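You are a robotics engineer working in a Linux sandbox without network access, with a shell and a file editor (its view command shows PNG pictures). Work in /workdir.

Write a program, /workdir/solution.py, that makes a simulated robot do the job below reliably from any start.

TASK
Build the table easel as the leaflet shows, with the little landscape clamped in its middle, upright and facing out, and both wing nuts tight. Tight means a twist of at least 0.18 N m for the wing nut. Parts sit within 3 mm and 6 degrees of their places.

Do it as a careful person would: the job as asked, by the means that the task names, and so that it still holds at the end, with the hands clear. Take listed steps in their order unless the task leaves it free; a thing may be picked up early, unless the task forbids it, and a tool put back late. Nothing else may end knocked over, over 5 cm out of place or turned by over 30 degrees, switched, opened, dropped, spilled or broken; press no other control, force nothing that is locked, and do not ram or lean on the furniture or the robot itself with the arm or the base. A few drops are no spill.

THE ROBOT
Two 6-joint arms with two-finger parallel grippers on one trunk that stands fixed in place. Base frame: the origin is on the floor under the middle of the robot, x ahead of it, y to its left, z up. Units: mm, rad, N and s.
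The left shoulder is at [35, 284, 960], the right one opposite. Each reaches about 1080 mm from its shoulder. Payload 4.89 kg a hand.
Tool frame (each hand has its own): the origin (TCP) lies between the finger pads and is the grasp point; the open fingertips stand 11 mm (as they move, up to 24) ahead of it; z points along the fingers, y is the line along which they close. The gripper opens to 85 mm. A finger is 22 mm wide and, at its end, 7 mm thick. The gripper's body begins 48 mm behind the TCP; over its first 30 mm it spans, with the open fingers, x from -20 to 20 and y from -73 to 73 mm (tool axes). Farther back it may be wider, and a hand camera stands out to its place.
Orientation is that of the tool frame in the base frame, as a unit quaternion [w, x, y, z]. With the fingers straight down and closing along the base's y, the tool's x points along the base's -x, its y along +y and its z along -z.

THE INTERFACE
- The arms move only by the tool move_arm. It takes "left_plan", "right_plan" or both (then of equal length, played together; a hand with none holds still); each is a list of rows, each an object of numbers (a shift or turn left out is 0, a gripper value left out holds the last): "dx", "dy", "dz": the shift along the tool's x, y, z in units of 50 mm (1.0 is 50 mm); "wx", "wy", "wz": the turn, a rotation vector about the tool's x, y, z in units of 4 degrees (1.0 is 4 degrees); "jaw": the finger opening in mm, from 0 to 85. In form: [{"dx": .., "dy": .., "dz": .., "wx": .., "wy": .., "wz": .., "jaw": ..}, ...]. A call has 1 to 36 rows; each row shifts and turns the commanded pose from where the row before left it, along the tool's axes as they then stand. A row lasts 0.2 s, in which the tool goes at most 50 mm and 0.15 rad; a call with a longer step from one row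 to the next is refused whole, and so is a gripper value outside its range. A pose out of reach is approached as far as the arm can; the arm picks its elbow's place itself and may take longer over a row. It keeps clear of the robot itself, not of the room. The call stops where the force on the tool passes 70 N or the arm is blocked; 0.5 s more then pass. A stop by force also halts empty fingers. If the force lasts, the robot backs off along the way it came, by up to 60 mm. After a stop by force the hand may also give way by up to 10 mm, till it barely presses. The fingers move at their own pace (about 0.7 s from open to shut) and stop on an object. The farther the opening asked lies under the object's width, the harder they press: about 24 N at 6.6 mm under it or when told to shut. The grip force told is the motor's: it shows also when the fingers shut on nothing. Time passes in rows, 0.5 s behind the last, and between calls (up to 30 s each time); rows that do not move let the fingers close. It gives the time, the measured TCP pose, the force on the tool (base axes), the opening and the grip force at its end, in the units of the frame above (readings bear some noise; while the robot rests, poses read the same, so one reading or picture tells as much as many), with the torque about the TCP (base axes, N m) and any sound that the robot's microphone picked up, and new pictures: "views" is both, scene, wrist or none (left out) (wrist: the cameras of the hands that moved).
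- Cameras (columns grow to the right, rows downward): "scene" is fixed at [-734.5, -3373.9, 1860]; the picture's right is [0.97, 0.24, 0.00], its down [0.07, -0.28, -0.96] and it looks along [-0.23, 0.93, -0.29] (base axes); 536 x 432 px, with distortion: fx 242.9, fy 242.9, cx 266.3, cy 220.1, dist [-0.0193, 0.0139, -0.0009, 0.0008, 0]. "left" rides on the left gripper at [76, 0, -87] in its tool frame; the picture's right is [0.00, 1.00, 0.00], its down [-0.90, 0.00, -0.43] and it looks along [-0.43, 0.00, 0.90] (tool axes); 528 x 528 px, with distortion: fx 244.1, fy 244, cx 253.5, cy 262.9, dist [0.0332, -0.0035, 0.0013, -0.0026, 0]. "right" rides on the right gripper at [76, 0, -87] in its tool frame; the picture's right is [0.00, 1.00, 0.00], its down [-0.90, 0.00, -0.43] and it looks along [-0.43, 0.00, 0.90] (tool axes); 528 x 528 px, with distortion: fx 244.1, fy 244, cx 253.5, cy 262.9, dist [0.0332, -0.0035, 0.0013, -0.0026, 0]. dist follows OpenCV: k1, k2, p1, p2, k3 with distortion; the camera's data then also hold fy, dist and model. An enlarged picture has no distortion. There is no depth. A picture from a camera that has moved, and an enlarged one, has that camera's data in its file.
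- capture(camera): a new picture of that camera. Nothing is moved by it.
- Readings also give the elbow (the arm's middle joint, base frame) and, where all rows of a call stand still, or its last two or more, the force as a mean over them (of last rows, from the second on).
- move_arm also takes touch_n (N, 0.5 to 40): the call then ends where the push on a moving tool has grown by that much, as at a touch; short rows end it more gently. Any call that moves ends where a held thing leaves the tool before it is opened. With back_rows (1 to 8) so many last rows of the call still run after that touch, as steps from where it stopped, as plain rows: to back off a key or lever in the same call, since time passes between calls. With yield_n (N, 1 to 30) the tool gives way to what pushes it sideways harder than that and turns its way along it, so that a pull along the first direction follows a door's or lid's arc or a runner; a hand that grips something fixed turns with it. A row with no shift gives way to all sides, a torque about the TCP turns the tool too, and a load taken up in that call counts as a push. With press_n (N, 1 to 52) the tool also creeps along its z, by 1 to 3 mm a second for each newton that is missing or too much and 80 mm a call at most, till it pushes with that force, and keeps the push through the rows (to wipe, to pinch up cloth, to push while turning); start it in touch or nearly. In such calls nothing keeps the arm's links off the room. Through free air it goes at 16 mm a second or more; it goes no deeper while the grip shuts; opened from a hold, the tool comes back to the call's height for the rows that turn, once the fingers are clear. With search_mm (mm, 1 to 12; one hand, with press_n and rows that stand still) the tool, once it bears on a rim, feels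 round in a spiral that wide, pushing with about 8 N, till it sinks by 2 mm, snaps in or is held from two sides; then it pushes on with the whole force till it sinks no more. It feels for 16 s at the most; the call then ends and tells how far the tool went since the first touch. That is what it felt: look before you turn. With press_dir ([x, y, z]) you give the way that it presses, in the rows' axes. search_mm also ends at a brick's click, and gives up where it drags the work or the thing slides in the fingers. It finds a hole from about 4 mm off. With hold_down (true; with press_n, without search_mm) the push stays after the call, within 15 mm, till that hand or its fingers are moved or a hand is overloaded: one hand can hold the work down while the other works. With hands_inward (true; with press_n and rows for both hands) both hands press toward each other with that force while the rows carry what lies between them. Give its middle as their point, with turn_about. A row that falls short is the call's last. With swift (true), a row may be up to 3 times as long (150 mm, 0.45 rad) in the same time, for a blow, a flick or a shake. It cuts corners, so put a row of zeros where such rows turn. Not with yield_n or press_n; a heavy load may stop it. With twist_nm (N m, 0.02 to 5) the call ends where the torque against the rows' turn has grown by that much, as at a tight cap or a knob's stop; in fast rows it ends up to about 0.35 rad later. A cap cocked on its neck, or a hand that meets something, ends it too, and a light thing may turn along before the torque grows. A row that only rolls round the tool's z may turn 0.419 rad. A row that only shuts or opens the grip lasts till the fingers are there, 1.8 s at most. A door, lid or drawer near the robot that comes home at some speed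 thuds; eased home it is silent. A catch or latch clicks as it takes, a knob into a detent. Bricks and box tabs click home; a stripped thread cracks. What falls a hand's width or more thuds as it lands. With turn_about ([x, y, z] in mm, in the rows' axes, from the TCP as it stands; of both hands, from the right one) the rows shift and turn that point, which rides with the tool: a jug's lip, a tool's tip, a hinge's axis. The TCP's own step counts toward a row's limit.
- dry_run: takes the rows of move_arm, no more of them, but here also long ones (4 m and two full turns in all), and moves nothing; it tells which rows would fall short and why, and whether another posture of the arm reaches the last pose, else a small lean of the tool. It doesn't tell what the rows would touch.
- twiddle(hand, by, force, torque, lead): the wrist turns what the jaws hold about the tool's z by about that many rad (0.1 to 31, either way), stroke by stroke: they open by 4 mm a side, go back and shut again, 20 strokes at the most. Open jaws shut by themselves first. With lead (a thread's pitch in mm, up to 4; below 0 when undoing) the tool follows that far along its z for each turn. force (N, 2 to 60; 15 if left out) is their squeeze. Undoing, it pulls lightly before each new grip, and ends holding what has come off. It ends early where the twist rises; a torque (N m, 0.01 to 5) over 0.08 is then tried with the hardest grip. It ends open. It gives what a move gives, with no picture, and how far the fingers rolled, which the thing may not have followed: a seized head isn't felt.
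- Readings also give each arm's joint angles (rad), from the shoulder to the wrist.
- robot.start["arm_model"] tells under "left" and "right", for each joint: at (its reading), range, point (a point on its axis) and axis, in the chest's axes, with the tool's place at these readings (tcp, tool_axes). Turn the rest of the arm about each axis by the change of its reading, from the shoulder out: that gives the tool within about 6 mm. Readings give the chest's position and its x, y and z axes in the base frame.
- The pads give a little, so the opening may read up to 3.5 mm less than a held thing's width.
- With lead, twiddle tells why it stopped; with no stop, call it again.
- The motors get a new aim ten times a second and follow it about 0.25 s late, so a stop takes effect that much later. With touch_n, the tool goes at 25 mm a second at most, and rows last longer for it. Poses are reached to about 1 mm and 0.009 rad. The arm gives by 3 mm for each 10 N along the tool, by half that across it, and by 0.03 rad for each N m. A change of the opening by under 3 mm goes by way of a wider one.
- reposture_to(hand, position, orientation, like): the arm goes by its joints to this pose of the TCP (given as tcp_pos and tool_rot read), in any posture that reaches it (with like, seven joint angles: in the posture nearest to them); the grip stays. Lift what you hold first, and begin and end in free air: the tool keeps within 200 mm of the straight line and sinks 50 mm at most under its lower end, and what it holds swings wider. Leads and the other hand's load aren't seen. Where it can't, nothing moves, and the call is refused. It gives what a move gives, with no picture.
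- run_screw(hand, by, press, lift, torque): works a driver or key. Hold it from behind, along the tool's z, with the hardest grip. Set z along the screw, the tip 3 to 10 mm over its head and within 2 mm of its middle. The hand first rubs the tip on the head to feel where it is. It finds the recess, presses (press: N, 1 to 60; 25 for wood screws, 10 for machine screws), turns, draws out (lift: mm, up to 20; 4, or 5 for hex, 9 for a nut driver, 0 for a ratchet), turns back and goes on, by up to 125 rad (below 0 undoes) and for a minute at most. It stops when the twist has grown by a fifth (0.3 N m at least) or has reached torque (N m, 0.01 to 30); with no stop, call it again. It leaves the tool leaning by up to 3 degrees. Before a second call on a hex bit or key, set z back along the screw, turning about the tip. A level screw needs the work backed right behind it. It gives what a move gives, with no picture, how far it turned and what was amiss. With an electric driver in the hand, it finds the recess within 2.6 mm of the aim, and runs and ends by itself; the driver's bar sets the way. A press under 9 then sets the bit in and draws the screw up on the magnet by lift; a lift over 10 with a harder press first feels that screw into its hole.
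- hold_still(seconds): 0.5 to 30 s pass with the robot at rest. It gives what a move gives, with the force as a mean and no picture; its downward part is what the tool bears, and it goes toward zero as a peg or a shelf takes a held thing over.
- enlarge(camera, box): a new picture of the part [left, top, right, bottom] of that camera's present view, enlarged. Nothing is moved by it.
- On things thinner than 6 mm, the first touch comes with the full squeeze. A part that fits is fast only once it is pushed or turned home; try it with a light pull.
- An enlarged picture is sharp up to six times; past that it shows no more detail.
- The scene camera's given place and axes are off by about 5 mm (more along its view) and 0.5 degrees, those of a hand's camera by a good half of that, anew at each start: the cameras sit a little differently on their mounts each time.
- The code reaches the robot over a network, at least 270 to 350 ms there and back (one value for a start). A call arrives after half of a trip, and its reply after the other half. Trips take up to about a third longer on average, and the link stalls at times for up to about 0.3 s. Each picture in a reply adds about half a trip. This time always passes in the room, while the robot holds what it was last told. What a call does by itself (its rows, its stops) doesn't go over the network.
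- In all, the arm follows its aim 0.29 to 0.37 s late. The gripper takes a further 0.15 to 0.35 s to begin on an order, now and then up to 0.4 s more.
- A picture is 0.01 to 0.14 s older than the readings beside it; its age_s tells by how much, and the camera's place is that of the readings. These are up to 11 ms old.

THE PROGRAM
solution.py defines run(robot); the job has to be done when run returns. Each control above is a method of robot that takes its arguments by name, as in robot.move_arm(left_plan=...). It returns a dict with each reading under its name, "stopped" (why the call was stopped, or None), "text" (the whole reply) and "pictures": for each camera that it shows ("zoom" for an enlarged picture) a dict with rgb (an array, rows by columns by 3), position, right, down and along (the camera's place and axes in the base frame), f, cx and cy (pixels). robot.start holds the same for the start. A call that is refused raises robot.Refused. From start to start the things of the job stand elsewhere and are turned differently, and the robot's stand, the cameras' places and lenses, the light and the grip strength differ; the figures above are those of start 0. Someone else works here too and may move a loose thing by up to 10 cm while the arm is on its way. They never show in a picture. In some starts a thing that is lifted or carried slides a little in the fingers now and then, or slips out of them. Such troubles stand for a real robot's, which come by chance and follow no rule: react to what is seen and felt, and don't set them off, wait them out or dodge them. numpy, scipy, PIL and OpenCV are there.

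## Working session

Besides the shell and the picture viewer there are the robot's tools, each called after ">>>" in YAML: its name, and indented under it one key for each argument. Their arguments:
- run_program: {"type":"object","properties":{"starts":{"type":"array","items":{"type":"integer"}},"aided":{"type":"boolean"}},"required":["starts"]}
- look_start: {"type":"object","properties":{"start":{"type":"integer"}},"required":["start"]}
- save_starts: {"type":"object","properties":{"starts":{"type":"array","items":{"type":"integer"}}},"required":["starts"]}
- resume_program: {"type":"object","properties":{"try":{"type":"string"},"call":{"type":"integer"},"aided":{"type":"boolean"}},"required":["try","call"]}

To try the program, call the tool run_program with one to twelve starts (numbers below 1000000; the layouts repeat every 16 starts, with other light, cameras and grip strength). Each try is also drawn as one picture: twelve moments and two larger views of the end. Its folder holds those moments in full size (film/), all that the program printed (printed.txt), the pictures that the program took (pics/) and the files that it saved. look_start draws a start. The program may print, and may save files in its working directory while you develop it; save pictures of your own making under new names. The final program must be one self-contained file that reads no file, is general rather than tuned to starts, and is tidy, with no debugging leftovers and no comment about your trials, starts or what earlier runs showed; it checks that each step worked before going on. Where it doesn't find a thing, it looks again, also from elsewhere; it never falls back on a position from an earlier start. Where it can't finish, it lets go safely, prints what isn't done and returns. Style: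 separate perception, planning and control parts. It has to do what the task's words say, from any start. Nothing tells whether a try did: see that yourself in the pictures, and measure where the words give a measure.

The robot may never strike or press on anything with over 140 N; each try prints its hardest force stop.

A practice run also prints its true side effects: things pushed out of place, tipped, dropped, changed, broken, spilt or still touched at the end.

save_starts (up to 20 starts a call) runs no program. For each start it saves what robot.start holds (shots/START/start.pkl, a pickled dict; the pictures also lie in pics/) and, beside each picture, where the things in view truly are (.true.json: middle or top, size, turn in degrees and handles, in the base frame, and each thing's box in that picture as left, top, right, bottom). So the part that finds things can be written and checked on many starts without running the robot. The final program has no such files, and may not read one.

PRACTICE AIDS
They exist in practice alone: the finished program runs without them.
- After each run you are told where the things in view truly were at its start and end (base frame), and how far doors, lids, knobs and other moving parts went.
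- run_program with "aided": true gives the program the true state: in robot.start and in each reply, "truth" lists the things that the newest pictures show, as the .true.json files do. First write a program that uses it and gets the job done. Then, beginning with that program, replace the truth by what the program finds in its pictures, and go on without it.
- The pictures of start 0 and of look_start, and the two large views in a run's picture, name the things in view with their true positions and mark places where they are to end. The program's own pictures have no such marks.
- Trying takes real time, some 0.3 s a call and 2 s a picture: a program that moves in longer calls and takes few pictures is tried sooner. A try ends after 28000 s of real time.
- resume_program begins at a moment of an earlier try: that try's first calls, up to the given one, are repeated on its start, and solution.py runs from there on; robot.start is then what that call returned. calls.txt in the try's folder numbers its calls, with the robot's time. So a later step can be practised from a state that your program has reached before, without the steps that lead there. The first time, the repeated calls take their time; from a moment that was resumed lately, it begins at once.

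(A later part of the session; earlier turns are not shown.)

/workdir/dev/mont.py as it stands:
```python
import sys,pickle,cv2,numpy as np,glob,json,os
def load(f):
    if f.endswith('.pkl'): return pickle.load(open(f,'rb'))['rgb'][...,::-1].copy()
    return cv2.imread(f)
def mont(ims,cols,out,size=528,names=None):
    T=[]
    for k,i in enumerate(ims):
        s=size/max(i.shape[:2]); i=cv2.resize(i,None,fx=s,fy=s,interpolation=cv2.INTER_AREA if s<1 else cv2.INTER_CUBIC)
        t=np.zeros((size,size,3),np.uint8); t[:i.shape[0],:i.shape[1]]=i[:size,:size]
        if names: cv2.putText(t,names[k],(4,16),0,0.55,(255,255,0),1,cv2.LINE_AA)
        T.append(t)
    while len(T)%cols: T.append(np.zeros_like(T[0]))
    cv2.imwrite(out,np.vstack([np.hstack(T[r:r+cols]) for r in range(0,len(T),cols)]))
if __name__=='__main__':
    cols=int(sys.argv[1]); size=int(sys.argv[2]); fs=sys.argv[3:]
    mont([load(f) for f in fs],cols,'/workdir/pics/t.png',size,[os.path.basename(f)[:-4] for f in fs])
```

```bash
cd /workdir; sed -n 265,279p src/d_scene.py; sed -n 1,14p src/h_looking.py; cat dev/tip.py; cat dev/e14.py; cat dev/lib.py; ./mk.sh '{}'; export OMP_NUM_THREADS=1; timeout 500 python3 dev/smoke.py | tail -5
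```

```text
    def find(self, things, views, centre, radius):
        """Look for the lost ones of these things. Returns those that are still lost."""
        for kind in dict.fromkeys(thing.kind for thing in things if thing.pose is None):
            lost = [thing for thing in things if thing.kind == kind and thing.pose is None]
            for likeness, pose in self.candidates(lost[0], views, centre, radius):
                if lost and likeness > self.LIKE and not self.is_taken(lost[0], pose):
                    self.put(lost.pop(0), pose)
        return [thing for thing in things if thing.pose is None]

    def put(self, thing, pose):
        """Note where a loose thing lies. The canvas's holder is under it until it is first taken out."""
        thing.pose = pose
        thing.rest = nearest_rest(thing.kind, pose)
        if thing is self.canvas and not self.holder_empty:
            self.holder.pose = raised(pose, -HOLDER_FLOOR)


# ======================================================================================
# Control, part 2: taking the cameras to where they can find and follow things.
# ======================================================================================

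# How far each part may sit off in its seat: shifts (mm) and turns (degrees) along its axes.
PLAY = {"upright": ((0.25, 0.25, 0.3), (0.5, 0.6, 0.7)), "ledge": ((0.6, 0.6, 0.4), (0.5, 0.3, 0.4)),
        "canvas": ((2.0, 0.7, 0.4), (1.0, 0.3, 0.5)), "clamp": ((0.6, 0.6, 0.4), (0.5, 0.3, 0.4)),
        "rail": ((1.0, 1.0, 0.4), (0.4, 0.3, 0.8)), "nut": ((0.5, 0.5, 1.0), (1.0, 1.0, 4.0))}


class Looker:
    """Keeps the scene true to the table."""
def hinges(pose, table):
    """frames on the table at each edge of a flat canvas; y points away from the canvas"""
    mid = apply(pose, (0, 0, 65)); out = []
    for k in range(4):
        L = 129.5 if k % 2 == 0 else 179.4
        out.append((shift(mid[0], mid[1], table) @ turn('z', heading(pose) + 90 * k) @ shift(0, L / 2, 0), L, k))
    return out
def tipping(L, flip, off, tilt=0, s=76, low=3.0, rigid=65, phi=None):
    phi = phi or math.degrees(math.asin((16 - low) / s))
    contact = np.array([off, -L, low])
    t0 = shift(*contact) @ turn('x', phi) @ shift(0, s / 2, fingertip_reach(s)) @ turn('z', flip) @ POINTING_DOWN
    poses = [turn('x', -a) @ t0 for a in np.arange(0, rigid + 1, 5)]
    c = apply(turn('x', -rigid), contact)
    return poses + [shift(*(apply(turn('x', -a), contact) - c)) @ poses[-1] for a in np.arange(rigid + 5, 91, 5)]
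def options(b, pose, **kw):
    sc = b.scene; out = []
    for (H, L, k), flip, off, pl in itertools.product(hinges(pose, sc.table), (0, 180), (0,), b.rig.planners):
        ps = [H @ p for p in tipping(L, flip, off, **kw)]
        ps = [raised(ps[0], 45)] + ps + [raised(ps[-1], 60)]
        path = through(ps, 9.0, 4.0); q = pl.arm.trace(path)
        room = pl.clearance(q, hand_spheres(76), [sc.canvas, 'table'], other_aside=True).min() if len(q) else None
        out.append((b.chooser.path_cost(pl, ps, 76, [sc.canvas]), pl, H, L, k, flip, len(q), len(path), room))
    return sorted(out, key=first)
G = dict(globals()); exec(open('/workdir/dev/tip.py').read(), G); tipping, options = G['tipping'], G['options']
sc = b.scene; th = sc.canvas
def truth(hand):
    hand.picture(); return [t for t in robot.truth if t['name'] == 'little landscape'][0]
def show(hand, tag):
    t = truth(hand); log('RESULT', tag, t['centre'], t['yaw'], t['tilt'], t['foot_top_z'], 'F', hand.force, 'gap', hand.opening); return t
t = truth(b.rig.planners[0].hand)
def prepare(S, t):
    th.pose = shift(*t['centre'][:2], sc.table) @ turn('z', t['yaw']) @ resting('canvas', turn('x', 90))
    ops = [o for o in options(b, th.pose, rigid=60, s=S) if o[0] < 1e9 and o[1].hand.calibrated]
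    ops.sort(key=lambda o: o[0] + (o[3] > 150) * CFG.get('long', 5))
    _, pl, H, L, k, flip, *_ = ops[0]; hand = pl.hand
    b.rig.go(pl, raised(H @ tipping(L, flip, 0, s=S)[0], 45), S + 6)
    v = [hand.picture(), hand.close_up(th.corners)]
    th.pose = fit_pose(th.shape, th.pose, v, sliding(th.shape, th.pose, 2, 1, 0.5), sc.blockers(th))
    return pl, hand, G['hinges'](th.pose, sc.table)[k][0], L, flip
for S, pre, pre1, jaw, push, rigid, cut in CFG['tries']:
    pl, hand, H, L, flip = prepare(S, t)
    ps = [H @ p for p in tipping(L, flip, 0, s=S, rigid=rigid)]
    hand.line(raised(ps[0], 6), 10.0); log('   left', hand.feel(raised(ps[0], -6), 3.0, 1.0))
    base = hand.aim @ inv(ps[0])
    ps = [shift(*(H[:3, 1] * push * min(i / 4, 1))) @ raised(base @ p, -np.interp(5 * i, (20, 90), (pre, pre1))) for i, p in enumerate(ps)]
    hand.line(ps[0], 2.0); hand.follow([hand.aim], jaw=jaw); show(hand, 'shut')
    marks = [0] + cut + [18]
    for i, j in zip(marks, marks[1:]):
        hand.follow(through(ps[i:j + 1], 14.0, 5.1)[1:]); t = show(hand, 'tau %d' % (5 * j))
        if t['tilt'] > 88: break
    hand.line(raised(hand.aim, 8), 2.0); hand.line(raised(hand.aim, 70), 10.0); t = show(hand, 'end')
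    print(S, pre, jaw, L, t['tilt'], t['centre'])
    if t['tilt'] != 90 or t['centre'][2] > 740: break
import sys, glob, json, pickle, time
sys.path.insert(0,'/workdir/dev')
from mont import mont
for f in sorted(glob.glob('/workdir/src/*.py')): exec(compile(open(f).read(),f,'exec'))
np.set_printoptions(precision=2,suppress=True,linewidth=160)
def truth_of(s):
    th={}
    for c in ['left','right','scene']:
        for t in json.load(open(f'/workdir/shots/{s%16}/pics/000_{c}.true.json'))['things']: th[(t['name'],tuple(t['centre']))]=t
    return list(th.values())
def draw(shape,pose,view,blockers=(),im=None):
    im=np.asarray(view.lens['rgb'])[...,::-1].copy() if im is None else im
    e=Edges(shape,pose,view,blockers)
    if len(e.points)==0: return im
    o,s=e.match(1.5)
    for p,oo,ss in zip(e.pixels,o,s):
        cv2.circle(im,tuple(np.rint(p*16).astype(int)),14,(0,255,0) if abs(oo)<1.8*e.slack and ss>.2 else (0,0,255),-1,cv2.LINE_AA,4)
    return im
def load_survey(s):
    d=pickle.load(open(f'/workdir/data/s{s}.pkl','rb')); st=d['start']; side=d['main']
    m=Mount(pose_from_axes(st['arm_model'][side]['tool_axes'],st[side+'_tcp_pos']),st['pictures'][side])
    return d,m,[View(p,m,85) for p in d['wide']],[View(p,m,85) for p in d['zoom']]
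def load_fits(run):
    F=pickle.load(open(f'/workdir/runs/{run}/fits.pkl','rb')); cache={}
    for f in F:
        vs=[]
        for lens,given,corr,col,op in f['views']:
            if id(lens) not in cache:
                m=Mount.__new__(Mount); m.given,m.correction,m.table_colour,m.lens=given,corr,col,lens
                cache[id(lens)]=View(lens,m,op)
            vs.append(cache[id(lens)])
        f['views']=vs; f['shape']=SHAPES[f['kind']]; f['blockers']=[(SHAPES[k],p) for k,p in f['blockers']]
    return F
class FakeRobot: pass
def offline_state(f):
    st = pickle.load(open(f, 'rb')); robot=FakeRobot(); robot.start = st['start']; b = Builder(robot); sc = b.scene
    vars(sc).update(st['scene']); b.rig.centre = st['centre']; b.rig.parked = [b.rig.planners[i] for i in st['parked']]
    for t, d in zip(sc.things, st['things']): vars(t).update(d)
    for p, d in zip(b.rig.planners, st['hands']):
        vars(p.hand).update(d['hand']); p.hand.hold = Grip(*p.hand.hold) if isinstance(p.hand.hold,tuple) else None; vars(p.hand.mount).update(d['mount']); p.hand.load = None if d['load'] is None else sc.things[d['load']]
    return b
from PIL import Image
def run_views(run, b, lo=1, hi=10**6, zoom=False):
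    out=[]
    for f in sorted(glob.glob(f'/workdir/runs/{run}/pics/*.png')):
        n,cam=f.split('/')[-1][:-4].split('_')[:2]
        if not lo<=int(n)<=hi or cam not in ('left','right'): continue
        j=json.load(open(f[:-4]+'.json')); j['rgb']=np.array(Image.open(f).convert('RGB'))
        hand=b.rig.planners[cam=='right'].hand
        j={**hand.mount.lens, **j}
        v=View(j,hand.mount,85); v.n=int(n); out.append(v)
    return out
def pics_by_call(run):
    calls=[int(l.split()[0]) for l in open(f'/workdir/runs/{run}/calls.txt') if l.split() and l.split()[-1] in ('capture','enlarge')]
    fs=[f for f in sorted(glob.glob(f'/workdir/runs/{run}/pics/*.png'),key=lambda f:int(f.split('/')[-1].split('_')[0])) if not f.split('/')[-1].startswith('000')]
    return dict(zip(calls,fs[-len(calls):])) if len(fs)>=len(calls) else dict(zip(calls[-len(fs):],fs))
def view_of(f,hand,opening):
    j=json.load(open(f[:-4]+'.json')); j['rgb']=np.array(Image.open(f).convert('RGB'))
    return View(j if 'zoom' in f else {**hand.mount.lens,**j},hand.mount,opening)
def last_state(run): return sorted(glob.glob(f'/workdir/runs/{run}/state_*.pkl'),key=lambda f:int(f.split('_')[-1][:-4]))[-1]
the left arm was short of its aim
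stub
Not done: upright not mounted; upright not mounted; ledge not mounted; canvas not mounted; clamp not mounted; rail not mounted; nut not mounted; nut not mounted
calls 3 cpu 1 real 0
```

>>> run_program:
  starts: [101,102,104,105,107,108,109,110,111,112,113,115]
  aided: true

```text
start 101: the program ran to its end; ended at 938 s after 320 calls; force stops 0; side effects: none; picture: runs/040_start101/film.png
truly, at the start (base frame, mm): easel base middle [696.0, 44.0, 741.0], turned -41.0 degrees; easel upright middle [503.0, 71.0, 727.0], turned -42.0 degrees; easel upright middle [509.0, 207.0, 727.0], turned -40.0 degrees; dark easel ledge middle [573.0, -97.0, 735.0], turned -56.0 degrees; little landscape middle [920.0, -102.0, 791.0], turned -56.0 degrees; pale easel clamp middle [813.0, -146.0, 732.0], turned -50.0 degrees; head rail middle [765.0, -248.0, 727.0], turned -59.0 degrees; wing nut middle [885.0, -262.0, 729.0], turned -13.0 degrees; wing nut middle [751.0, -329.0, 729.0], turned -16.0 degrees; brass thumb nut middle [829.0, -349.0, 735.0], turned -45.0 degrees; brass thumb nut middle [866.0, -387.0, 735.0], turned -45.0 degrees; fittings board middle [885.0, -406.0, 728.0], turned -45.0 degrees; fibre washer middle [903.0, -424.0, 739.0], turned -45.0 degrees; orange oil study middle [965.0, -348.0, 776.0], turned -45.0 degrees; leaflet middle [912.0, 263.0, 853.0], turned -47.0 degrees; fibre washer middle [938.0, -459.0, 739.0], turned -45.0 degrees
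truly, at the end (base frame, mm): easel base middle [693.0, 43.0, 741.0], turned -43.0 degrees; easel upright middle [653.0, 80.0, 859.0], turned -43.0 degrees; easel upright middle [733.0, 6.0, 859.0], turned 137.0 degrees; dark easel ledge middle [687.0, 37.0, 797.0], turned -43.0 degrees; little landscape middle [680.0, 28.0, 863.0], turned -43.0 degrees; pale easel clamp middle [686.0, 35.0, 933.0], turned -43.0 degrees; head rail middle [693.0, 42.0, 978.0], turned 137.0 degrees; wing nut middle [653.0, 80.0, 994.0], turned 113.0 degrees; wing nut middle [733.0, 6.0, 994.0], turned 135.0 degrees
The easel is built.
calls 320 cpu 179 real 1745

start 102: the program ran to its end; ended at 862 s after 290 calls; force stops 0; side effects: none; picture: runs/040_start102/film.png
truly, at the start (base frame, mm): easel base middle [700.0, 43.0, 741.0], turned -49.0 degrees; easel upright middle [522.0, 101.0, 727.0], turned -47.0 degrees; easel upright middle [511.0, 196.0, 727.0], turned -50.0 degrees; dark easel ledge middle [570.0, -55.0, 735.0], turned -52.0 degrees; little landscape middle [909.0, -76.0, 791.0], turned -26.0 degrees; pale easel clamp middle [791.0, -173.0, 732.0], turned -44.0 degrees; head rail middle [719.0, -233.0, 727.0], turned 144.0 degrees; wing nut middle [563.0, -169.0, 729.0], turned 2.0 degrees; wing nut middle [867.0, -304.0, 729.0], turned -24.0 degrees; brass thumb nut middle [829.0, -349.0, 735.0], turned -45.0 degrees; brass thumb nut middle [866.0, -387.0, 735.0], turned -45.0 degrees; fittings board middle [885.0, -406.0, 728.0], turned -45.0 degrees; fibre washer middle [903.0, -424.0, 739.0], turned -45.0 degrees; leaflet middle [905.0, 209.0, 853.0], turned -57.0 degrees; orange oil study middle [965.0, -348.0, 776.0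], turned -45.0 degrees; fibre washer middle [938.0, -459.0, 739.0], turned -45.0 degrees
truly, at the end (base frame, mm): easel base middle [700.0, 42.0, 741.0], turned -48.0 degrees; easel upright middle [663.0, 83.0, 859.0], turned -48.0 degrees; easel upright middle [736.0, 1.0, 859.0], turned -48.0 degrees; dark easel ledge middle [693.0, 36.0, 797.0], turned -48.0 degrees; little landscape middle [685.0, 28.0, 863.0], turned -48.0 degrees; pale easel clamp middle [691.0, 35.0, 933.0], turned -48.0 degrees; head rail middle [700.0, 42.0, 978.0], turned -49.0 degrees; wing nut middle [735.0, 1.0, 994.0], turned -45.0 degrees
the canvas does not sit in the fingers as it should
The easel is built.
calls 290 cpu 164 real 1666

start 104: the program ran to its end; ended at 875 s after 277 calls; force stops 0; side effects: none; picture: runs/040_start104/film.png
truly, at the start (base frame, mm): easel base middle [524.0, -506.0, 741.0], turned -91.0 degrees; easel upright middle [448.0, -367.0, 727.0], turned -90.0 degrees; easel upright middle [481.0, -297.0, 727.0], turned -99.0 degrees; dark easel ledge middle [325.0, -508.0, 735.0], turned 108.0 degrees; little landscape middle [578.0, -719.0, 791.0], turned -89.0 degrees; pale easel clamp middle [474.0, -724.0, 732.0], turned 87.0 degrees; head rail middle [377.0, -763.0, 727.0], turned -99.0 degrees; wing nut middle [316.0, -820.0, 729.0], turned 18.0 degrees; wing nut middle [302.0, -720.0, 729.0], turned 124.0 degrees; brass thumb nut middle [339.0, -936.0, 735.0], turned -90.0 degrees; brass thumb nut middle [339.0, -883.0, 735.0], turned -90.0 degrees; fibre washer middle [339.0, -988.0, 739.0], turned -90.0 degrees; fittings board middle [339.0, -963.0, 728.0], turned -90.0 degrees; fibre washer middle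 [339.0, -1038.0, 739.0], turned -90.0 degrees; orange oil study middle [436.0, -978.0, 776.0], turned -90.0 degrees; green oil study middle [472.0, -978.0, 776.0], turned -90.0 degrees
truly, at the end (base frame, mm): easel base middle [526.0, -506.0, 741.0], turned -91.0 degrees; easel upright middle [524.0, -560.0, 859.0], turned 89.0 degrees; easel upright middle [526.0, -451.0, 859.0], turned -91.0 degrees; dark easel ledge middle [517.0, -506.0, 797.0], turned -91.0 degrees; little landscape middle [505.0, -504.0, 863.0], turned -91.0 degrees; pale easel clamp middle [515.0, -506.0, 933.0], turned -91.0 degrees; head rail middle [524.0, -506.0, 978.0], turned 89.0 degrees; wing nut middle [524.0, -560.0, 994.0], turned -91.0 degrees; wing nut middle [526.0, -452.0, 994.0], turned -84.0 degrees
The easel is built.
calls 277 cpu 216 real 1708

start 105: the program ran to its end; ended at 785 s after 290 calls; force stops 0; side effects: none; picture: runs/040_start105/film.png
truly, at the start (base frame, mm): easel base middle [682.0, 34.0, 741.0], turned 31.0 degrees; easel upright middle [520.0, 90.0, 727.0], turned -42.0 degrees; easel upright middle [493.0, 146.0, 727.0], turned -44.0 degrees; dark easel ledge middle [545.0, -105.0, 735.0], turned -42.0 degrees; little landscape middle [934.0, -92.0, 791.0], turned -40.0 degrees; pale easel clamp middle [860.0, -176.0, 732.0], turned 126.0 degrees; head rail middle [780.0, -218.0, 727.0], turned -47.0 degrees; wing nut middle [719.0, -320.0, 729.0], turned -54.0 degrees; wing nut middle [652.0, -208.0, 729.0], turned 111.0 degrees; leaflet middle [874.0, 175.0, 853.0], turned -45.0 degrees; brass thumb nut middle [829.0, -349.0, 735.0], turned -45.0 degrees; brass thumb nut middle [866.0, -387.0, 735.0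], turned -45.0 degrees
truly, at the end (base frame, mm): easel base middle [682.0, 33.0, 741.0], turned 30.0 degrees; easel upright middle [730.0, 61.0, 859.0], turned 30.0 degrees; easel upright middle [635.0, 6.0, 859.0], turned 30.0 degrees; dark easel ledge middle [687.0, 26.0, 797.0], turned 30.0 degrees; little landscape middle [692.0, 16.0, 863.0], turned 30.0 degrees; pale easel clamp middle [688.0, 24.0, 933.0], turned 30.0 degrees; head rail middle [682.0, 33.0, 978.0], turned 30.0 degrees; wing nut middle [635.0, 6.0, 994.0], turned 153.0 degrees; wing nut middle [729.0, 61.0, 994.0], turned 107.0 degrees
The easel is built.
calls 290 cpu 146 real 1615

start 107: the program ran to its end; ended at 840 s after 285 calls; force stops 0; side effects: none; picture: runs/040_start107/film.png
truly, at the start (base frame, mm): easel base middle [449.0, -446.0, 741.0], turned -88.0 degrees; easel upright middle [401.0, -296.0, 727.0], turned -89.0 degrees; easel upright middle [460.0, -232.0, 727.0], turned -89.0 degrees; dark easel ledge middle [245.0, -440.0, 735.0], turned -88.0 degrees; little landscape middle [596.0, -621.0, 791.0], turned -80.0 degrees; pale easel clamp middle [458.0, -715.0, 732.0], turned -76.0 degrees; head rail middle [317.0, -714.0, 727.0], turned -104.0 degrees; wing nut middle [319.0, -595.0, 729.0], turned 161.0 degrees; wing nut middle [231.0, -733.0, 729.0], turned 144.0 degrees; fibre washer middle [289.0, -938.0, 739.0], turned -90.0 degrees; brass thumb nut middle [289.0, -886.0, 735.0], turned -90.0 degrees; fibre washer middle [289.0, -988.0, 739.0], turned -90.0 degrees; fittings board middle [289.0, -913.0, 728.0], turned -90.0 degrees; orange oil study middle [386.0, -928.0, 776.0], turned -90.0 degrees; brass thumb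 nut middle [289.0, -833.0, 735.0], turned -90.0 degrees; green oil study middle [422.0, -928.0, 776.0], turned -90.0 degrees
truly, at the end (base frame, mm): easel base middle [449.0, -448.0, 741.0], turned -87.0 degrees; easel upright middle [446.0, -393.0, 859.0], turned -87.0 degrees; easel upright middle [452.0, -502.0, 859.0], turned 93.0 degrees; dark easel ledge middle [441.0, -448.0, 797.0], turned -87.0 degrees; little landscape middle [429.0, -447.0, 863.0], turned -87.0 degrees; pale easel clamp middle [439.0, -448.0, 933.0], turned -87.0 degrees; head rail middle [449.0, -447.0, 978.0], turned 94.0 degrees; wing nut middle [452.0, -502.0, 994.0], turned -98.0 degrees; wing nut middle [446.0, -393.0, 994.0], turned -87.0 degrees
The easel is built.
calls 285 cpu 173 real 1714

start 108: the program ran to its end; ended at 1130 s after 385 calls; force stops 0; side effects: none; picture: runs/040_start108/film.png
truly, at the start (base frame, mm): easel base middle [687.0, 57.0, 741.0], turned -41.0 degrees; easel upright middle [544.0, 123.0, 727.0], turned -44.0 degrees; easel upright middle [553.0, 218.0, 727.0], turned -46.0 degrees; dark easel ledge middle [589.0, -88.0, 735.0], turned -40.0 degrees; little landscape middle [955.0, -35.0, 791.0], turned -48.0 degrees; pale easel clamp middle [867.0, -150.0, 732.0], turned -48.0 degrees; head rail middle [762.0, -221.0, 727.0], turned -42.0 degrees; wing nut middle [734.0, -307.0, 729.0], turned -133.0 degrees; brass thumb nut middle [829.0, -349.0, 735.0], turned -45.0 degrees; orange oil study middle [965.0, -348.0, 776.0], turned -45.0 degrees; fittings board middle [885.0, -406.0, 728.0], turned -45.0 degrees; green oil study middle [990.0, -322.0, 776.0], turned -45.0 degrees; purple oil study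 middle [1015.0, -297.0, 776.0], turned -45.0 degrees; canvas holder middle [955.0, -35.0, 730.0], turned -48.0 degrees; leaflet middle [914.0, 223.0, 853.0], turned -47.0 degrees; red oil study middle [1041.0, -272.0, 776.0], turned -45.0 degrees
truly, at the end (base frame, mm): easel base middle [689.0, 59.0, 741.0], turned -42.0 degrees; easel upright middle [729.0, 23.0, 859.0], turned -41.0 degrees; easel upright middle [648.0, 95.0, 859.0], turned 138.0 degrees; dark easel ledge middle [683.0, 52.0, 797.0], turned -42.0 degrees; little landscape middle [675.0, 44.0, 863.0], turned -42.0 degrees; pale easel clamp middle [682.0, 51.0, 933.0], turned -42.0 degrees; head rail middle [689.0, 59.0, 978.0], turned 139.0 degrees; wing nut middle [729.0, 23.0, 994.0], turned 140.0 degrees; wing nut middle [648.0, 95.0, 994.0], turned 114.0 degrees
the clamp does not go in
The easel is built.
calls 385 cpu 191 real 1989

start 109: the program ran to its end; ended at 984 s after 327 calls; force stops 0; side effects: none; picture: runs/040_start109/film.png
truly, at the start (base frame, mm): easel base middle [706.0, 46.0, 741.0], turned 32.0 degrees; easel upright middle [560.0, 125.0, 727.0], turned -43.0 degrees; easel upright middle [445.0, 139.0, 727.0], turned -46.0 degrees; dark easel ledge middle [582.0, -123.0, 735.0], turned -41.0 degrees; little landscape middle [942.0, -65.0, 791.0], turned -33.0 degrees; pale easel clamp middle [825.0, -162.0, 732.0], turned -46.0 degrees; head rail middle [745.0, -244.0, 727.0], turned -49.0 degrees; wing nut middle [704.0, -284.0, 729.0], turned -158.0 degrees; wing nut middle [751.0, -368.0, 729.0], turned -27.0 degrees; leaflet middle [875.0, 244.0, 853.0], turned -40.0 degrees; brass thumb nut middle [829.0, -349.0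, 735.0], turned -45.0 degrees; brass thumb nut middle [866.0, -386.0, 735.0], turned -45.0 degrees; fittings board middle [885.0, -406.0, 728.0], turned -45.0 degrees; fibre washer middle [903.0, -423.0, 739.0], turned -45.0 degrees; orange oil study middle [965.0, -348.0, 776.0], turned -45.0 degrees; fibre washer middle [939.0, -459.0, 739.0], turned -45.0 degrees
truly, at the end (base frame, mm): easel base middle [708.0, 46.0, 741.0], turned 31.0 degrees; easel upright middle [661.0, 18.0, 859.0], turned 31.0 degrees; easel upright middle [755.0, 74.0, 859.0], turned 31.0 degrees; dark easel ledge middle [712.0, 39.0, 797.0], turned 31.0 degrees; little landscape middle [718.0, 29.0, 863.0], turned 31.0 degrees; pale easel clamp middle [713.0, 37.0, 933.0], turned 31.0 degrees; head rail middle [708.0, 46.0, 978.0], turned 32.0 degrees; wing nut middle [661.0, 18.0, 994.0], turned -40.0 degrees; wing nut middle [754.0, 74.0, 994.0], turned -110.0 degrees
the fingers missed the clamp
the nut slipped out of the fingers
The easel is built.
calls 327 cpu 231 real 1856

start 110: the program ran to its end; ended at 867 s after 305 calls; force stops 0; side effects: none; picture: runs/040_start110/film.png
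truly, at the start (base frame, mm): easel base middle [425.0, -508.0, 741.0], turned 104.0 degrees; easel upright middle [370.0, -347.0, 727.0], turned -90.0 degrees; easel upright middle [315.0, -295.0, 727.0], turned -91.0 degrees; dark easel ledge middle [262.0, -606.0, 735.0], turned -90.0 degrees; little landscape middle [484.0, -735.0, 791.0], turned -90.0 degrees; pale easel clamp middle [365.0, -787.0, 732.0], turned -116.0 degrees; head rail middle [548.0, -734.0, 727.0], turned 98.0 degrees; wing nut middle [188.0, -663.0, 729.0], turned 102.0 degrees; wing nut middle [183.0, -767.0, 729.0], turned -65.0 degrees; brass thumb nut middle [239.0, -936.0, 735.0], turned -90.0 degrees; orange oil study middle [336.0, -978.0, 776.0], turned -90.0 degrees; brass thumb nut middle [239.0, -883.0, 735.0], turned -90.0 degrees; fibre washer middle [239.0, -988.0, 739.0], turned -90.0 degrees; fittings board middle [239.0, -963.0, 728.0], turned -90.0 degrees; green oil study middle [372.0, -978.0, 776.0], turned -90.0 degrees; fibre washer middle [239.0, -1038.0, 739.0], turned -90.0 degrees
truly, at the end (base frame, mm): easel base middle [425.0, -508.0, 741.0], turned 103.0 degrees; easel upright middle [412.0, -455.0, 859.0], turned 103.0 degrees; easel upright middle [437.0, -561.0, 859.0], turned 103.0 degrees; dark easel ledge middle [416.0, -510.0, 797.0], turned -77.0 degrees; little landscape middle [405.0, -512.0, 863.0], turned -77.0 degrees; pale easel clamp middle [414.0, -510.0, 933.0], turned -77.0 degrees; head rail middle [425.0, -508.0, 978.0], turned -76.0 degrees; wing nut middle [437.0, -561.0, 994.0], turned -101.0 degrees; wing nut middle [412.0, -455.0, 994.0], turned 99.0 degrees
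the rail slipped out of the fingers
The easel is built.
calls 305 cpu 158 real 1649

start 111: the program ran to its end; ended at 864 s after 311 calls; force stops 0; side effects: none; picture: runs/040_start111/film.png
truly, at the start (base frame, mm): easel base middle [476.0, -500.0, 741.0], turned -90.0 degrees; easel upright middle [415.0, -352.0, 727.0], turned -88.0 degrees; easel upright middle [402.0, -277.0, 727.0], turned -87.0 degrees; dark easel ledge middle [284.0, -529.0, 735.0], turned -69.0 degrees; little landscape middle [568.0, -762.0, 791.0], turned -81.0 degrees; pale easel clamp middle [457.0, -715.0, 732.0], turned -116.0 degrees; head rail middle [237.0, -752.0, 727.0], turned 79.0 degrees; wing nut middle [335.0, -742.0, 729.0], turned -59.0 degrees; wing nut middle [426.0, -839.0, 729.0], turned -103.0 degrees; brass thumb nut middle [289.0, -936.0, 735.0], turned -90.0 degrees; brass thumb nut middle [289.0, -883.0, 735.0], turned -90.0 degrees; fibre washer middle [289.0, -988.0, 739.0], turned -90.0 degrees; fittings board middle [289.0, -963.0, 728.0], turned -90.0 degrees; orange oil study middle [386.0, -978.0, 776.0], turned -90.0 degrees; fibre washer middle [289.0, -1038.0, 739.0], turned -90.0 degrees; green oil study middle [422.0, -978.0, 776.0], turned -90.0 degrees
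truly, at the end (base frame, mm): easel base middle [474.0, -499.0, 741.0], turned -91.0 degrees; easel upright middle [475.0, -444.0, 859.0], turned 89.0 degrees; easel upright middle [473.0, -554.0, 859.0], turned 89.0 degrees; dark easel ledge middle [466.0, -499.0, 797.0], turned -91.0 degrees; little landscape middle [454.0, -499.0, 863.0], turned -91.0 degrees; pale easel clamp middle [463.0, -499.0, 933.0], turned -91.0 degrees; head rail middle [474.0, -500.0, 978.0], turned -90.0 degrees; wing nut middle [474.0, -444.0, 994.0], turned 44.0 degrees; wing nut middle [473.0, -553.0, 994.0], turned 92.0 degrees
The easel is built.
calls 311 cpu 146 real 1619

start 112: the program ran to its end; ended at 825 s after 281 calls; force stops 0; side effects: none; picture: runs/040_start112/film.png
truly, at the start (base frame, mm): easel base middle [694.0, 40.0, 741.0], turned -40.0 degrees; easel upright middle [537.0, 112.0, 727.0], turned -49.0 degrees; easel upright middle [448.0, 138.0, 727.0], turned -44.0 degrees; dark easel ledge middle [562.0, -71.0, 735.0], turned -30.0 degrees; little landscape middle [897.0, -72.0, 791.0], turned -56.0 degrees; pale easel clamp middle [802.0, -156.0, 732.0], turned -43.0 degrees; head rail middle [703.0, -225.0, 727.0], turned -51.0 degrees; wing nut middle [898.0, -264.0, 729.0], turned 57.0 degrees; brass thumb nut middle [829.0, -349.0, 735.0], turned -45.0 degrees; brass thumb nut middle [866.0, -387.0, 735.0], turned -45.0 degrees; fittings board middle [885.0, -406.0, 728.0], turned -45.0 degrees; fibre washer middle [903.0, -424.0, 739.0], turned -45.0 degrees; orange oil study middle [965.0, -348.0, 776.0], turned -45.0 degrees; fibre washer middle [938.0, -459.0, 739.0], turned -45.0 degrees; green oil study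 middle [990.0, -322.0, 776.0], turned -45.0 degrees; leaflet middle [886.0, 231.0, 853.0], turned -47.0 degrees
truly, at the end (base frame, mm): easel base middle [691.0, 37.0, 741.0], turned -39.0 degrees; easel upright middle [648.0, 71.0, 859.0], turned -39.0 degrees; easel upright middle [733.0, 2.0, 859.0], turned -39.0 degrees; dark easel ledge middle [685.0, 30.0, 797.0], turned -39.0 degrees; little landscape middle [677.0, 21.0, 862.0], turned -39.0 degrees; pale easel clamp middle [683.0, 28.0, 933.0], turned -39.0 degrees; head rail middle [689.0, 36.0, 978.0], turned 141.0 degrees; wing nut middle [732.0, 1.0, 994.0], turned 142.0 degrees
The easel is built.
calls 281 cpu 164 real 1620

start 113: the program ran to its end; ended at 792 s after 268 calls; force stops 0; side effects: none; picture: runs/040_start113/film.png
truly, at the start (base frame, mm): easel base middle [667.0, 28.0, 741.0], turned -50.0 degrees; easel upright middle [521.0, 99.0, 727.0], turned -44.0 degrees; easel upright middle [504.0, 183.0, 727.0], turned -41.0 degrees; dark easel ledge middle [562.0, -115.0, 735.0], turned -48.0 degrees; little landscape middle [864.0, -86.0, 791.0], turned -42.0 degrees; pale easel clamp middle [847.0, -191.0, 732.0], turned -47.0 degrees; head rail middle [748.0, -216.0, 727.0], turned -44.0 degrees; wing nut middle [827.0, 75.0, 729.0], turned 33.0 degrees; wing nut middle [694.0, -271.0, 729.0], turned 174.0 degrees; brass thumb nut middle [829.0, -349.0, 735.0], turned -45.0 degrees; brass thumb nut middle [866.0, -386.0, 735.0], turned -45.0 degrees; fittings board middle [885.0, -406.0, 728.0], turned -45.0 degrees; orange oil study middle [965.0, -348.0, 776.0], turned -45.0 degrees; fibre washer middle [903.0, -423.0, 739.0], turned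 -45.0 degrees; leaflet middle [896.0, 240.0, 853.0], turned -39.0 degrees; green oil study middle [990.0, -322.0, 776.0], turned -45.0 degrees
truly, at the end (base frame, mm): easel base middle [667.0, 27.0, 741.0], turned -50.0 degrees; easel upright middle [632.0, 69.0, 859.0], turned -50.0 degrees; easel upright middle [702.0, -15.0, 859.0], turned -50.0 degrees; dark easel ledge middle [661.0, 22.0, 797.0], turned -50.0 degrees; little landscape middle [652.0, 14.0, 863.0], turned -50.0 degrees; pale easel clamp middle [659.0, 20.0, 933.0], turned -50.0 degrees; head rail middle [666.0, 27.0, 978.0], turned 131.0 degrees; wing nut middle [701.0, -15.0, 994.0], turned 52.0 degrees; wing nut middle [631.0, 68.0, 994.0], turned -20.0 degrees
The easel is built.
calls 268 cpu 150 real 1582

start 115: the program ran to its end; ended at 828 s after 277 calls; force stops 0; side effects: none; picture: runs/040_start115/film.png
truly, at the start (base frame, mm): easel base middle [541.0, -512.0, 741.0], turned 94.0 degrees; easel upright middle [406.0, -341.0, 727.0], turned -90.0 degrees; easel upright middle [364.0, -264.0, 727.0], turned -87.0 degrees; dark easel ledge middle [342.0, -492.0, 735.0], turned -100.0 degrees; little landscape middle [547.0, -777.0, 791.0], turned -72.0 degrees; pale easel clamp middle [437.0, -741.0, 732.0], turned -93.0 degrees; head rail middle [311.0, -695.0, 727.0], turned 86.0 degrees; wing nut middle [249.0, -798.0, 729.0], turned 80.0 degrees; wing nut middle [371.0, -705.0, 729.0], turned 122.0 degrees; brass thumb nut middle [289.0, -936.0, 735.0], turned -90.0 degrees; brass thumb nut middle [289.0, -883.0, 735.0], turned -90.0 degrees; fibre washer middle [289.0, -988.0, 739.0], turned -90.0 degrees; orange oil study middle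 [386.0, -978.0, 776.0], turned -90.0 degrees; fittings board middle [289.0, -963.0, 728.0], turned -90.0 degrees; fibre washer middle [289.0, -1038.0, 739.0], turned -90.0 degrees; green oil study middle [422.0, -978.0, 776.0], turned -90.0 degrees
truly, at the end (base frame, mm): easel base middle [538.0, -512.0, 741.0], turned 95.0 degrees; easel upright middle [543.0, -567.0, 859.0], turned -86.0 degrees; easel upright middle [534.0, -458.0, 859.0], turned -85.0 degrees; dark easel ledge middle [530.0, -513.0, 797.0], turned -85.0 degrees; little landscape middle [518.0, -514.0, 863.0], turned -85.0 degrees; pale easel clamp middle [528.0, -513.0, 933.0], turned -86.0 degrees; head rail middle [539.0, -512.0, 978.0], turned -86.0 degrees; wing nut middle [543.0, -566.0, 994.0], turned -85.0 degrees; wing nut middle [534.0, -458.0, 994.0], turned -85.0 degrees
the upright slipped out of the fingers
The easel is built.
calls 277 cpu 158 real 1600
```

```bash
cd /workdir; for s in 101 102 104 105 107 108 109 110 111 112 113 115; do echo == $s; grep -E "PRINT|OFF|TWIST [0-9]" runs/040_start$s/log.txt | tr '\n' ';' | cut -c1-700; echo; done
```

```text
== 101
   OFF upright [-0.   0.1  0.2];   OFF upright [ 0.  -0.1  0.1];   OFF ledge [ 0.8 -0.1  0.3];   OFF canvas [ 0.5 -0.7  0.5];   OFF clamp [-0.  -0.9  0.4];   OFF rail [-0.6 -1.5  0.1];   TWIST 0.37 height 0.2;   TWIST 0.34 height 0.3;PRINT The easel is built.;PRINT calls 320 cpu 179 real 1745;

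== 102
   OFF upright [0.  0.  0.1];   OFF upright [0.  0.  0.2];   OFF ledge [-0.1  0.6  0. ];PRINT the canvas does not sit in the fingers as it should;   OFF canvas [-1.7 -0.4 -0. ];   OFF canvas [-0.5 -0.4 -0. ];   OFF clamp [-0.7 -1.3  0.2];   OFF rail [-0.6 -1.5  0.1];   TWIST 0.40 height 0.2;   TWIST 0.36 height 0.3;PRINT The easel is built.;PRINT calls 290 cpu 164 real 1666;

== 104
   OFF upright [0.  0.1 0.1];   OFF upright [-0.  -0.   0.1];   OFF ledge [ 0.3 -0.2  0.1];   OFF canvas [-1.1 -0.9  0.4];   OFF clamp [-0.3 -0.5  0.3];   OFF rail [-0.1 -2.8  0.4];   TWIST 0.36 height 0.2;   TWIST 0.37 height 0.3;PRINT The easel is built.;PRINT calls 277 cpu 216 real 1708;

== 105
   OFF upright [0.1 0.  0.1];   OFF upright [0.  0.  0.1];   OFF ledge [0.5 0.2 0.1];   OFF canvas [-0.5 -0.4  0.2];   OFF clamp [-0.2 -0.6  0.2];   OFF rail [ 0.3 -1.4  0. ];   TWIST 0.34 height 0.2;   TWIST 0.37 height 0.0;PRINT The easel is built.;PRINT calls 290 cpu 146 real 1615;

== 107
   OFF upright [-0.  -0.1  0.1];   OFF upright [-0.   0.   0.1];   OFF ledge [0.8 0.2 0.1];   OFF canvas [-0.3 -0.1  0.2];   OFF clamp [ 0.4 -0.5  0.3];   OFF rail [ 0.7 -0.1  0.1];   TWIST 0.33 height 0.2;   TWIST 0.36 height 0.2;PRINT The easel is built.;PRINT calls 285 cpu 173 real 1714;

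== 108
   OFF upright [ 0.  -0.   0.1];   OFF upright [-0.   0.   0.1];   OFF ledge [ 0.  -0.4  0. ];   OFF canvas [-1.9 -1.  -0.1];   OFF canvas [ 0.  -1.  -0.2];PRINT the clamp does not go in;   OFF clamp [-0.2 -1.5  0.2];   OFF rail [-0.  -1.4  0.1];   TWIST 0.34 height 0.2;   TWIST 0.38 height 0.2;PRINT The easel is built.;PRINT calls 385 cpu 191 real 1989;

== 109
   OFF upright [-0.   0.   0.1];   OFF upright [0.  0.1 0.1];   OFF ledge [ 0.  -0.2  0. ];   OFF canvas [ 0.1 -0.4  0.2];PRINT the fingers missed the clamp;   OFF clamp [ 0.1 -0.9  0.2];   OFF rail [ 1.4 -1.9  0. ];   TWIST 0.06 height 0.2;   TWIST 0.06 height 0.2;   TWIST 0.37 height 0.2;PRINT the nut slipped out of the fingers;   TWIST 0.34 height 0.0;PRINT The easel is built.;PRINT calls 327 cpu 231 real 1856;

== 110
   OFF upright [ 0. -0.  0.];   OFF upright [-0. -0.  0.];   OFF ledge [0.6 0.  0. ];   OFF canvas [-0.9 -0.4  0.2];   OFF clamp [ 0.6 -0.7  0.4];PRINT the rail slipped out of the fingers;   OFF rail [-1.  -1.4  0.1];   TWIST 0.36 height 0.2;   TWIST 0.35 height 0.3;PRINT The easel is built.;PRINT calls 305 cpu 158 real 1649;

== 111
   OFF upright [ 0.  -0.1  0.1];   OFF upright [ 0.  -0.   0.1];   OFF ledge [ 1.  -0.2  0. ];   OFF canvas [-1.8 -0.3  0.2];   OFF canvas [-0.3 -0.3  0.2];   OFF clamp [-1.2 -1.   0.3];   OFF rail [-1.  -0.5  0.1];   TWIST 0.39 height 0.1;   TWIST 0.35 height 0.2;PRINT The easel is built.;PRINT calls 311 cpu 146 real 1619;

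== 112
   OFF upright [-0.   0.1  0.1];   OFF upright [-0.   0.   0.1];   OFF ledge [ 0.1 -0.3  0.1];   OFF canvas [-1.1  0.2  1. ];   OFF clamp [ 0.3 -1.2  0.2];   OFF rail [ 0.1 -2.5  0. ];   TWIST 0.35 height 0.2;   TWIST 0.35 height 0.2;PRINT The easel is built.;PRINT calls 281 cpu 164 real 1620;

== 113
   OFF upright [0.  0.1 0.1];   OFF upright [-0.   0.1  0.2];   OFF ledge [0.3 0.2 0. ];   OFF canvas [-0.3 -0.3  0.1];   OFF clamp [ 0.8 -1.4  0.3];   OFF rail [-0.2 -1.2  0.1];   TWIST 0.39 height 0.2;   TWIST 0.34 height 0.0;PRINT The easel is built.;PRINT calls 268 cpu 150 real 1582;

== 115
PRINT the upright slipped out of the fingers;   OFF upright [0.  0.1 0.1];   OFF upright [-0.   0.1  0.1];   OFF ledge [ 0.6 -0.   0.1];   OFF canvas [-0.4 -0.4  0.3];   OFF clamp [-0.7 -0.8  0.1];   OFF rail [-0.6 -0.2  0.1];   TWIST 0.37 height 0.2;   TWIST 0.40 height 0.2;PRINT The easel is built.;PRINT calls 277 cpu 158 real 1600;
```

```bash
cd /workdir; cat lg.sh; n=$(grep -n "does not sit in the fingers" runs/040_start102/log.txt | head -1 | cut -d: -f1); sed -n "$((n-22)),$((n+45))p" runs/040_start102/log.txt | cut -c1-220
```

```text
#!/bin/bash
# show the log of a run (default: the newest)
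cd /workdir/runs; d=${1:-$(ls | tail -1)}; [ -d $d ] || d=$(ls -d $d* | head -1); cut -c1-${W:-190} $d/log.txt | grep -v -E "> sight|> release" | sed "s/move_arm {'right_plan': /R /; s/move_arm {'left_plan': /L /; s/stopped in row \([0-9]*\) (\(right\|left\) hand)/row\1/; s/  */ /g; s/\[ /[/g; s/'//g"
   OFF ledge [-0.1  0.6  0. ]
      truth base [700.0, 42.0, 741.0] yaw -48.0 tilt 0 foot 720.0
      truth ledge [694.0, 37.0, 797.0] yaw -48.0 tilt 1 foot 781.0
STATE 82
> mount canvas
< next_carry cpu 3 canvas right cost 5.4 slant 15 open 32 
> approach canvas
  #83 t273 move_arm {'right_plan': 20} [32.0] tcp [913.4 -78.1 899.8] F [ 0.5 -0.3  0.3] T [0. 0. 3.] gap 32.4  
     EXTRA {'1.74 times; it has an f, cx and cy of its own': ''}
    fit canvas moved [-0.5  0.7 -0.   0.   0.  -0.1] agree 0.94 vs truth [0.5 0.2 0.6] yaw -0.2 tilt 0.0/0
> grasp canvas
  #85 t275 move_arm {'right_plan': 1}  tcp [914.1 -78.3 891.4] F [-0.3  0.4  0.3] T [-1. -1.  0.] gap 32.4  
  #86 t278 move_arm {'right_plan': 10, 'touch_n': 5.0}  tcp [923.  -82.5 855.1] F [-0.5  1.1 -0.6] T [0. 0. 1.] gap 32.4  
  #87 t280 move_arm {'right_plan': 1} [0.0] tcp [923.  -82.4 855.4] F [ 0.6 -0.5  1.8] T [ 3. -5.  4.] gap 15.9  
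  #88 t282 move_arm {'right_plan': 6}  tcp [923.9 -83.3 895.1] F [ 0.  -0.8 -1.5] T [-2.  3. -3.] gap 15.9  
> insert
  #89 t289 move_arm {'right_plan': 22}  tcp [668.1  -5.1 965.7] F [ 0.4  0.4 -1.5] T [-1. -1.  0.] gap 15.9  
> sight
     EXTRA {'1.83 times; it has an f, cx and cy of its own': ''}
    fit canvas moved [-0.3  1.1 -0.1  0.   0.1 -0. ] agree 0.30 vs truth [0.6 0.5 0.9] yaw 0.3 tilt 0.1/0
    fit canvas moved [ 0.3  1.1 -0.3  0.   0.3 -0.1] agree 0.14 vs truth [ 1.1 -0.1  0.6] yaw 0.3 tilt 0.3/0
    fit canvas moved [-3.5  1.1 -0.7  0.   0.7 -0.1] agree 0.32 vs truth [-1.1  2.4  0.2] yaw 0.3 tilt 0.7/0
PRINT the canvas does not sit in the fingers as it should
> set_down
  #92 t305 move_arm {'right_plan': 36}  tcp [ 533.1  -21.6 1007. ] F [-0.3  0.1 -0.7] T [ 3.  0. -1.] gap 15.9  
  #93 t307 move_arm {'right_plan': 5}  tcp [527.3  -1.6 890.1] F [ 0.5  0.  -0.3] T [1. 2. 0.] gap 15.9  
    fit canvas moved [-0.  -0.  -0.2 -0.  -0.   0. ] agree 0.21 vs truth [-1.8 -0.2  0.4] yaw -0.2 tilt 0.2/0
    fit canvas moved [-0.3 -0.  -0.4 -0.   0.1  0. ] agree 0.21 vs truth [-1.7 -0.3  0.2] yaw -0.2 tilt 0.3/0
    fit canvas moved [-0.5 -0.  -0.4 -0.   0.2  0. ] agree 0.21 vs truth [-1.7 -0.4  0.1] yaw -0.2 tilt 0.3/0
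  #95 t310 move_arm {'right_plan': 8, 'touch_n': 3.0}  tcp [525.4  -3.8 854.9] F [-0.7  0.2 -2.6] T [ 2.  1. -2.] gap 15.9  
  #96 t313 move_arm {'right_plan': 14, 'touch_n': 2.5}  tcp [526.7  -4.2 849.5] F [-0.4  0.4  0.4] T [-4.  2. -3.] gap 15.9 stopped in row 8 (right hand): TOUCH 
> release
  #97 t314 move_arm {'right_plan': 1} [32.0] tcp [526.7  -4.3 849.6] F [-0.6 -0.3  0.3] T [ 3.  1. -2.] gap 32.0  
  #98 t316 move_arm {'right_plan': 6}  tcp [530.9 -14.7 894.2] F [-0.7 -0.3  0.4] T [ 1.  1. -1.] gap 32.0  
     EXTRA {'1.75 times; it has an f, cx and cy of its own': ''}
    fit canvas moved [-0.6 -0.8  0.   0.   0.  -0.1] agree 0.86 vs truth [-0.9 -0.   0.6] yaw -0.1 tilt 0.0/0
< next_carry cpu 3 canvas right cost 2.4 slant 0 open 32 
> approach canvas
  #100 t328 move_arm {'right_plan': 34} [32.0] tcp [530.7 -18.9 894.9] F [ 0.  -1.1  0.1] T [ 3.  1. -1.] gap 32.0  
     EXTRA {'1.87 times; it has an f, cx and cy of its own': ''}
    fit canvas moved [-0.8 -1.   0.   0.   0.  -0. ] agree 0.93 vs truth [ 0.3 -0.4  0.6] yaw -0.1 tilt 0.0/0
> grasp canvas
  #102 t330 move_arm {'right_plan': 1}  tcp [530.8 -18.5 886.8] F [-0.3  0.5  0.1] T [3. 2. 5.] gap 32.0  
  #103 t333 move_arm {'right_plan': 10, 'touch_n': 5.0}  tcp [532.8 -17.6 848. ] F [-0.4 -0.1 -0.1] T [ 0. -1. -1.] gap 32.0  
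  #104 t335 move_arm {'right_plan': 1} [0.0] tcp [532.8 -17.6 848.1] F [0.7 0.1 0.3] T [ 1. -2. -1.] gap 15.9  
  #105 t337 move_arm {'right_plan': 5}  tcp [533.3 -19.  887.4] F [-0.3  0.6 -1.6] T [-3. -1.  1.] gap 15.9  
> insert
  #106 t347 move_arm {'right_plan': 36}  tcp [ 602.9  -34.3 1245. ] F [ 0.2  0.2 -0.7] T [2. 1. 5.] gap 15.9  
  #107 t352 move_arm {'right_plan': 23}  tcp [660.1   6.3 966.2] F [ 1.2  0.2 -0.9] T [-2. -2. -2.] gap 15.9  
> sight
     EXTRA {'1.97 times; it has an f, cx and cy of its own': ''}
    fit canvas moved [ 1.6 -0.9  0.1  0.  -0.3 -0. ] agree 0.90 vs truth [-1.3  0.2  0.4] yaw -0.3 tilt 0.5/0
    fit base moved [-0.9 -0.   0.2  0.   0.   0.1] agree 0.85 vs truth [-0.5  0.9  1.6] yaw -0.4 tilt 0.0/0
    fit ledge moved [-0.4 -0.5 -0.   0.1  0.  -0.1] agree 0.77 vs truth [-1.3  0.5  0.8] yaw -0.2 tilt 0.9/1
  #110 t356 move_arm {'right_plan': 4}  tcp [682.   27.6 954.7] F [ 1.1  0.  -1.2] T [ 0. -1. -1.] gap 15.9  
> enter
  #111 t361 move_arm {'right_plan': 20, 'touch_n': 3.0}  tcp [683.6  28.3 933.9] F [-0.1  0.4 -1.3] T [-1. -4.  0.] gap 15.9  
> lower
  #112 t363 move_arm {'right_plan': 2, 'touch_n': 8.0}  tcp [683.5  28.1 929.9] F [-0.2  0.  -1.1] T [-3. -1.  1.] gap 15.9  
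  #113 t365 move_arm {'right_plan': 10, 'touch_n': 5.0}  tcp [683.2  28.6 926.1] F [-0.2  0.7  0.7] T [-4. -3. -1.] gap 15.9 stopped in row 9 (right hand): TOUCH 
> leave
> release
  #114 t367 move_arm {'right_plan': 1} [32.0] tcp [683.4  28.3 925.3] F [-0.9  0.4  0.2] T [ 2. -2. -3.] gap 32.0  
  #115 t369 move_arm {'right_plan': 6}  tcp [683.5  27.4 970. ] F [ 0.   0.2 -0.1] T [-2. -1.  2.] gap 32.0  
    fit base moved [ 0.5  0.3 -0.1  0.   0.  -0. ] agree 0.85 vs truth [0.1 0.7 1.6] yaw -0.4 tilt 0.0/0
    fit canvas moved [-1.7 -0.2  0.2  0.9  0.1 -0.1] agree 0.88 vs truth [-0.6  0.3  1.4] yaw -0.2 tilt 1.9/2
    fit canvas moved [-1.7 -0.2  0.6  0.9  0.1 -0.1] agree 0.88 vs truth [-0.6  0.3  1.8] yaw -0.3 tilt 1.8/2
    fit canvas moved [-1.6 -0.2  0.7  0.9  0.  -0.1] agree 0.88 vs truth [-0.5  0.3  1.9] yaw -0.3 tilt 1.8/2
```

```bash
cd /workdir; ls runs/040_start102/ov_09* runs/040_start102/ov_10*; python3 dev/mont.py 3 520 runs/040_start102/ov_091_0.jpg runs/040_start102/ov_091_1.jpg runs/040_start102/ov_094_0.jpg runs/040_start102/ov_109_0.jpg runs/040_start102/ov_109_1.jpg; ls -t pics | head -3
```

```text
runs/040_start102/ov_091_0.jpg
runs/040_start102/ov_091_1.jpg
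runs/040_start102/ov_094_0.jpg
runs/040_start102/ov_099_0.jpg
runs/040_start102/ov_101_0.jpg
runs/040_start102/ov_109_0.jpg
runs/040_start102/ov_109_1.jpg
t.png
t7.png
t0.png
```

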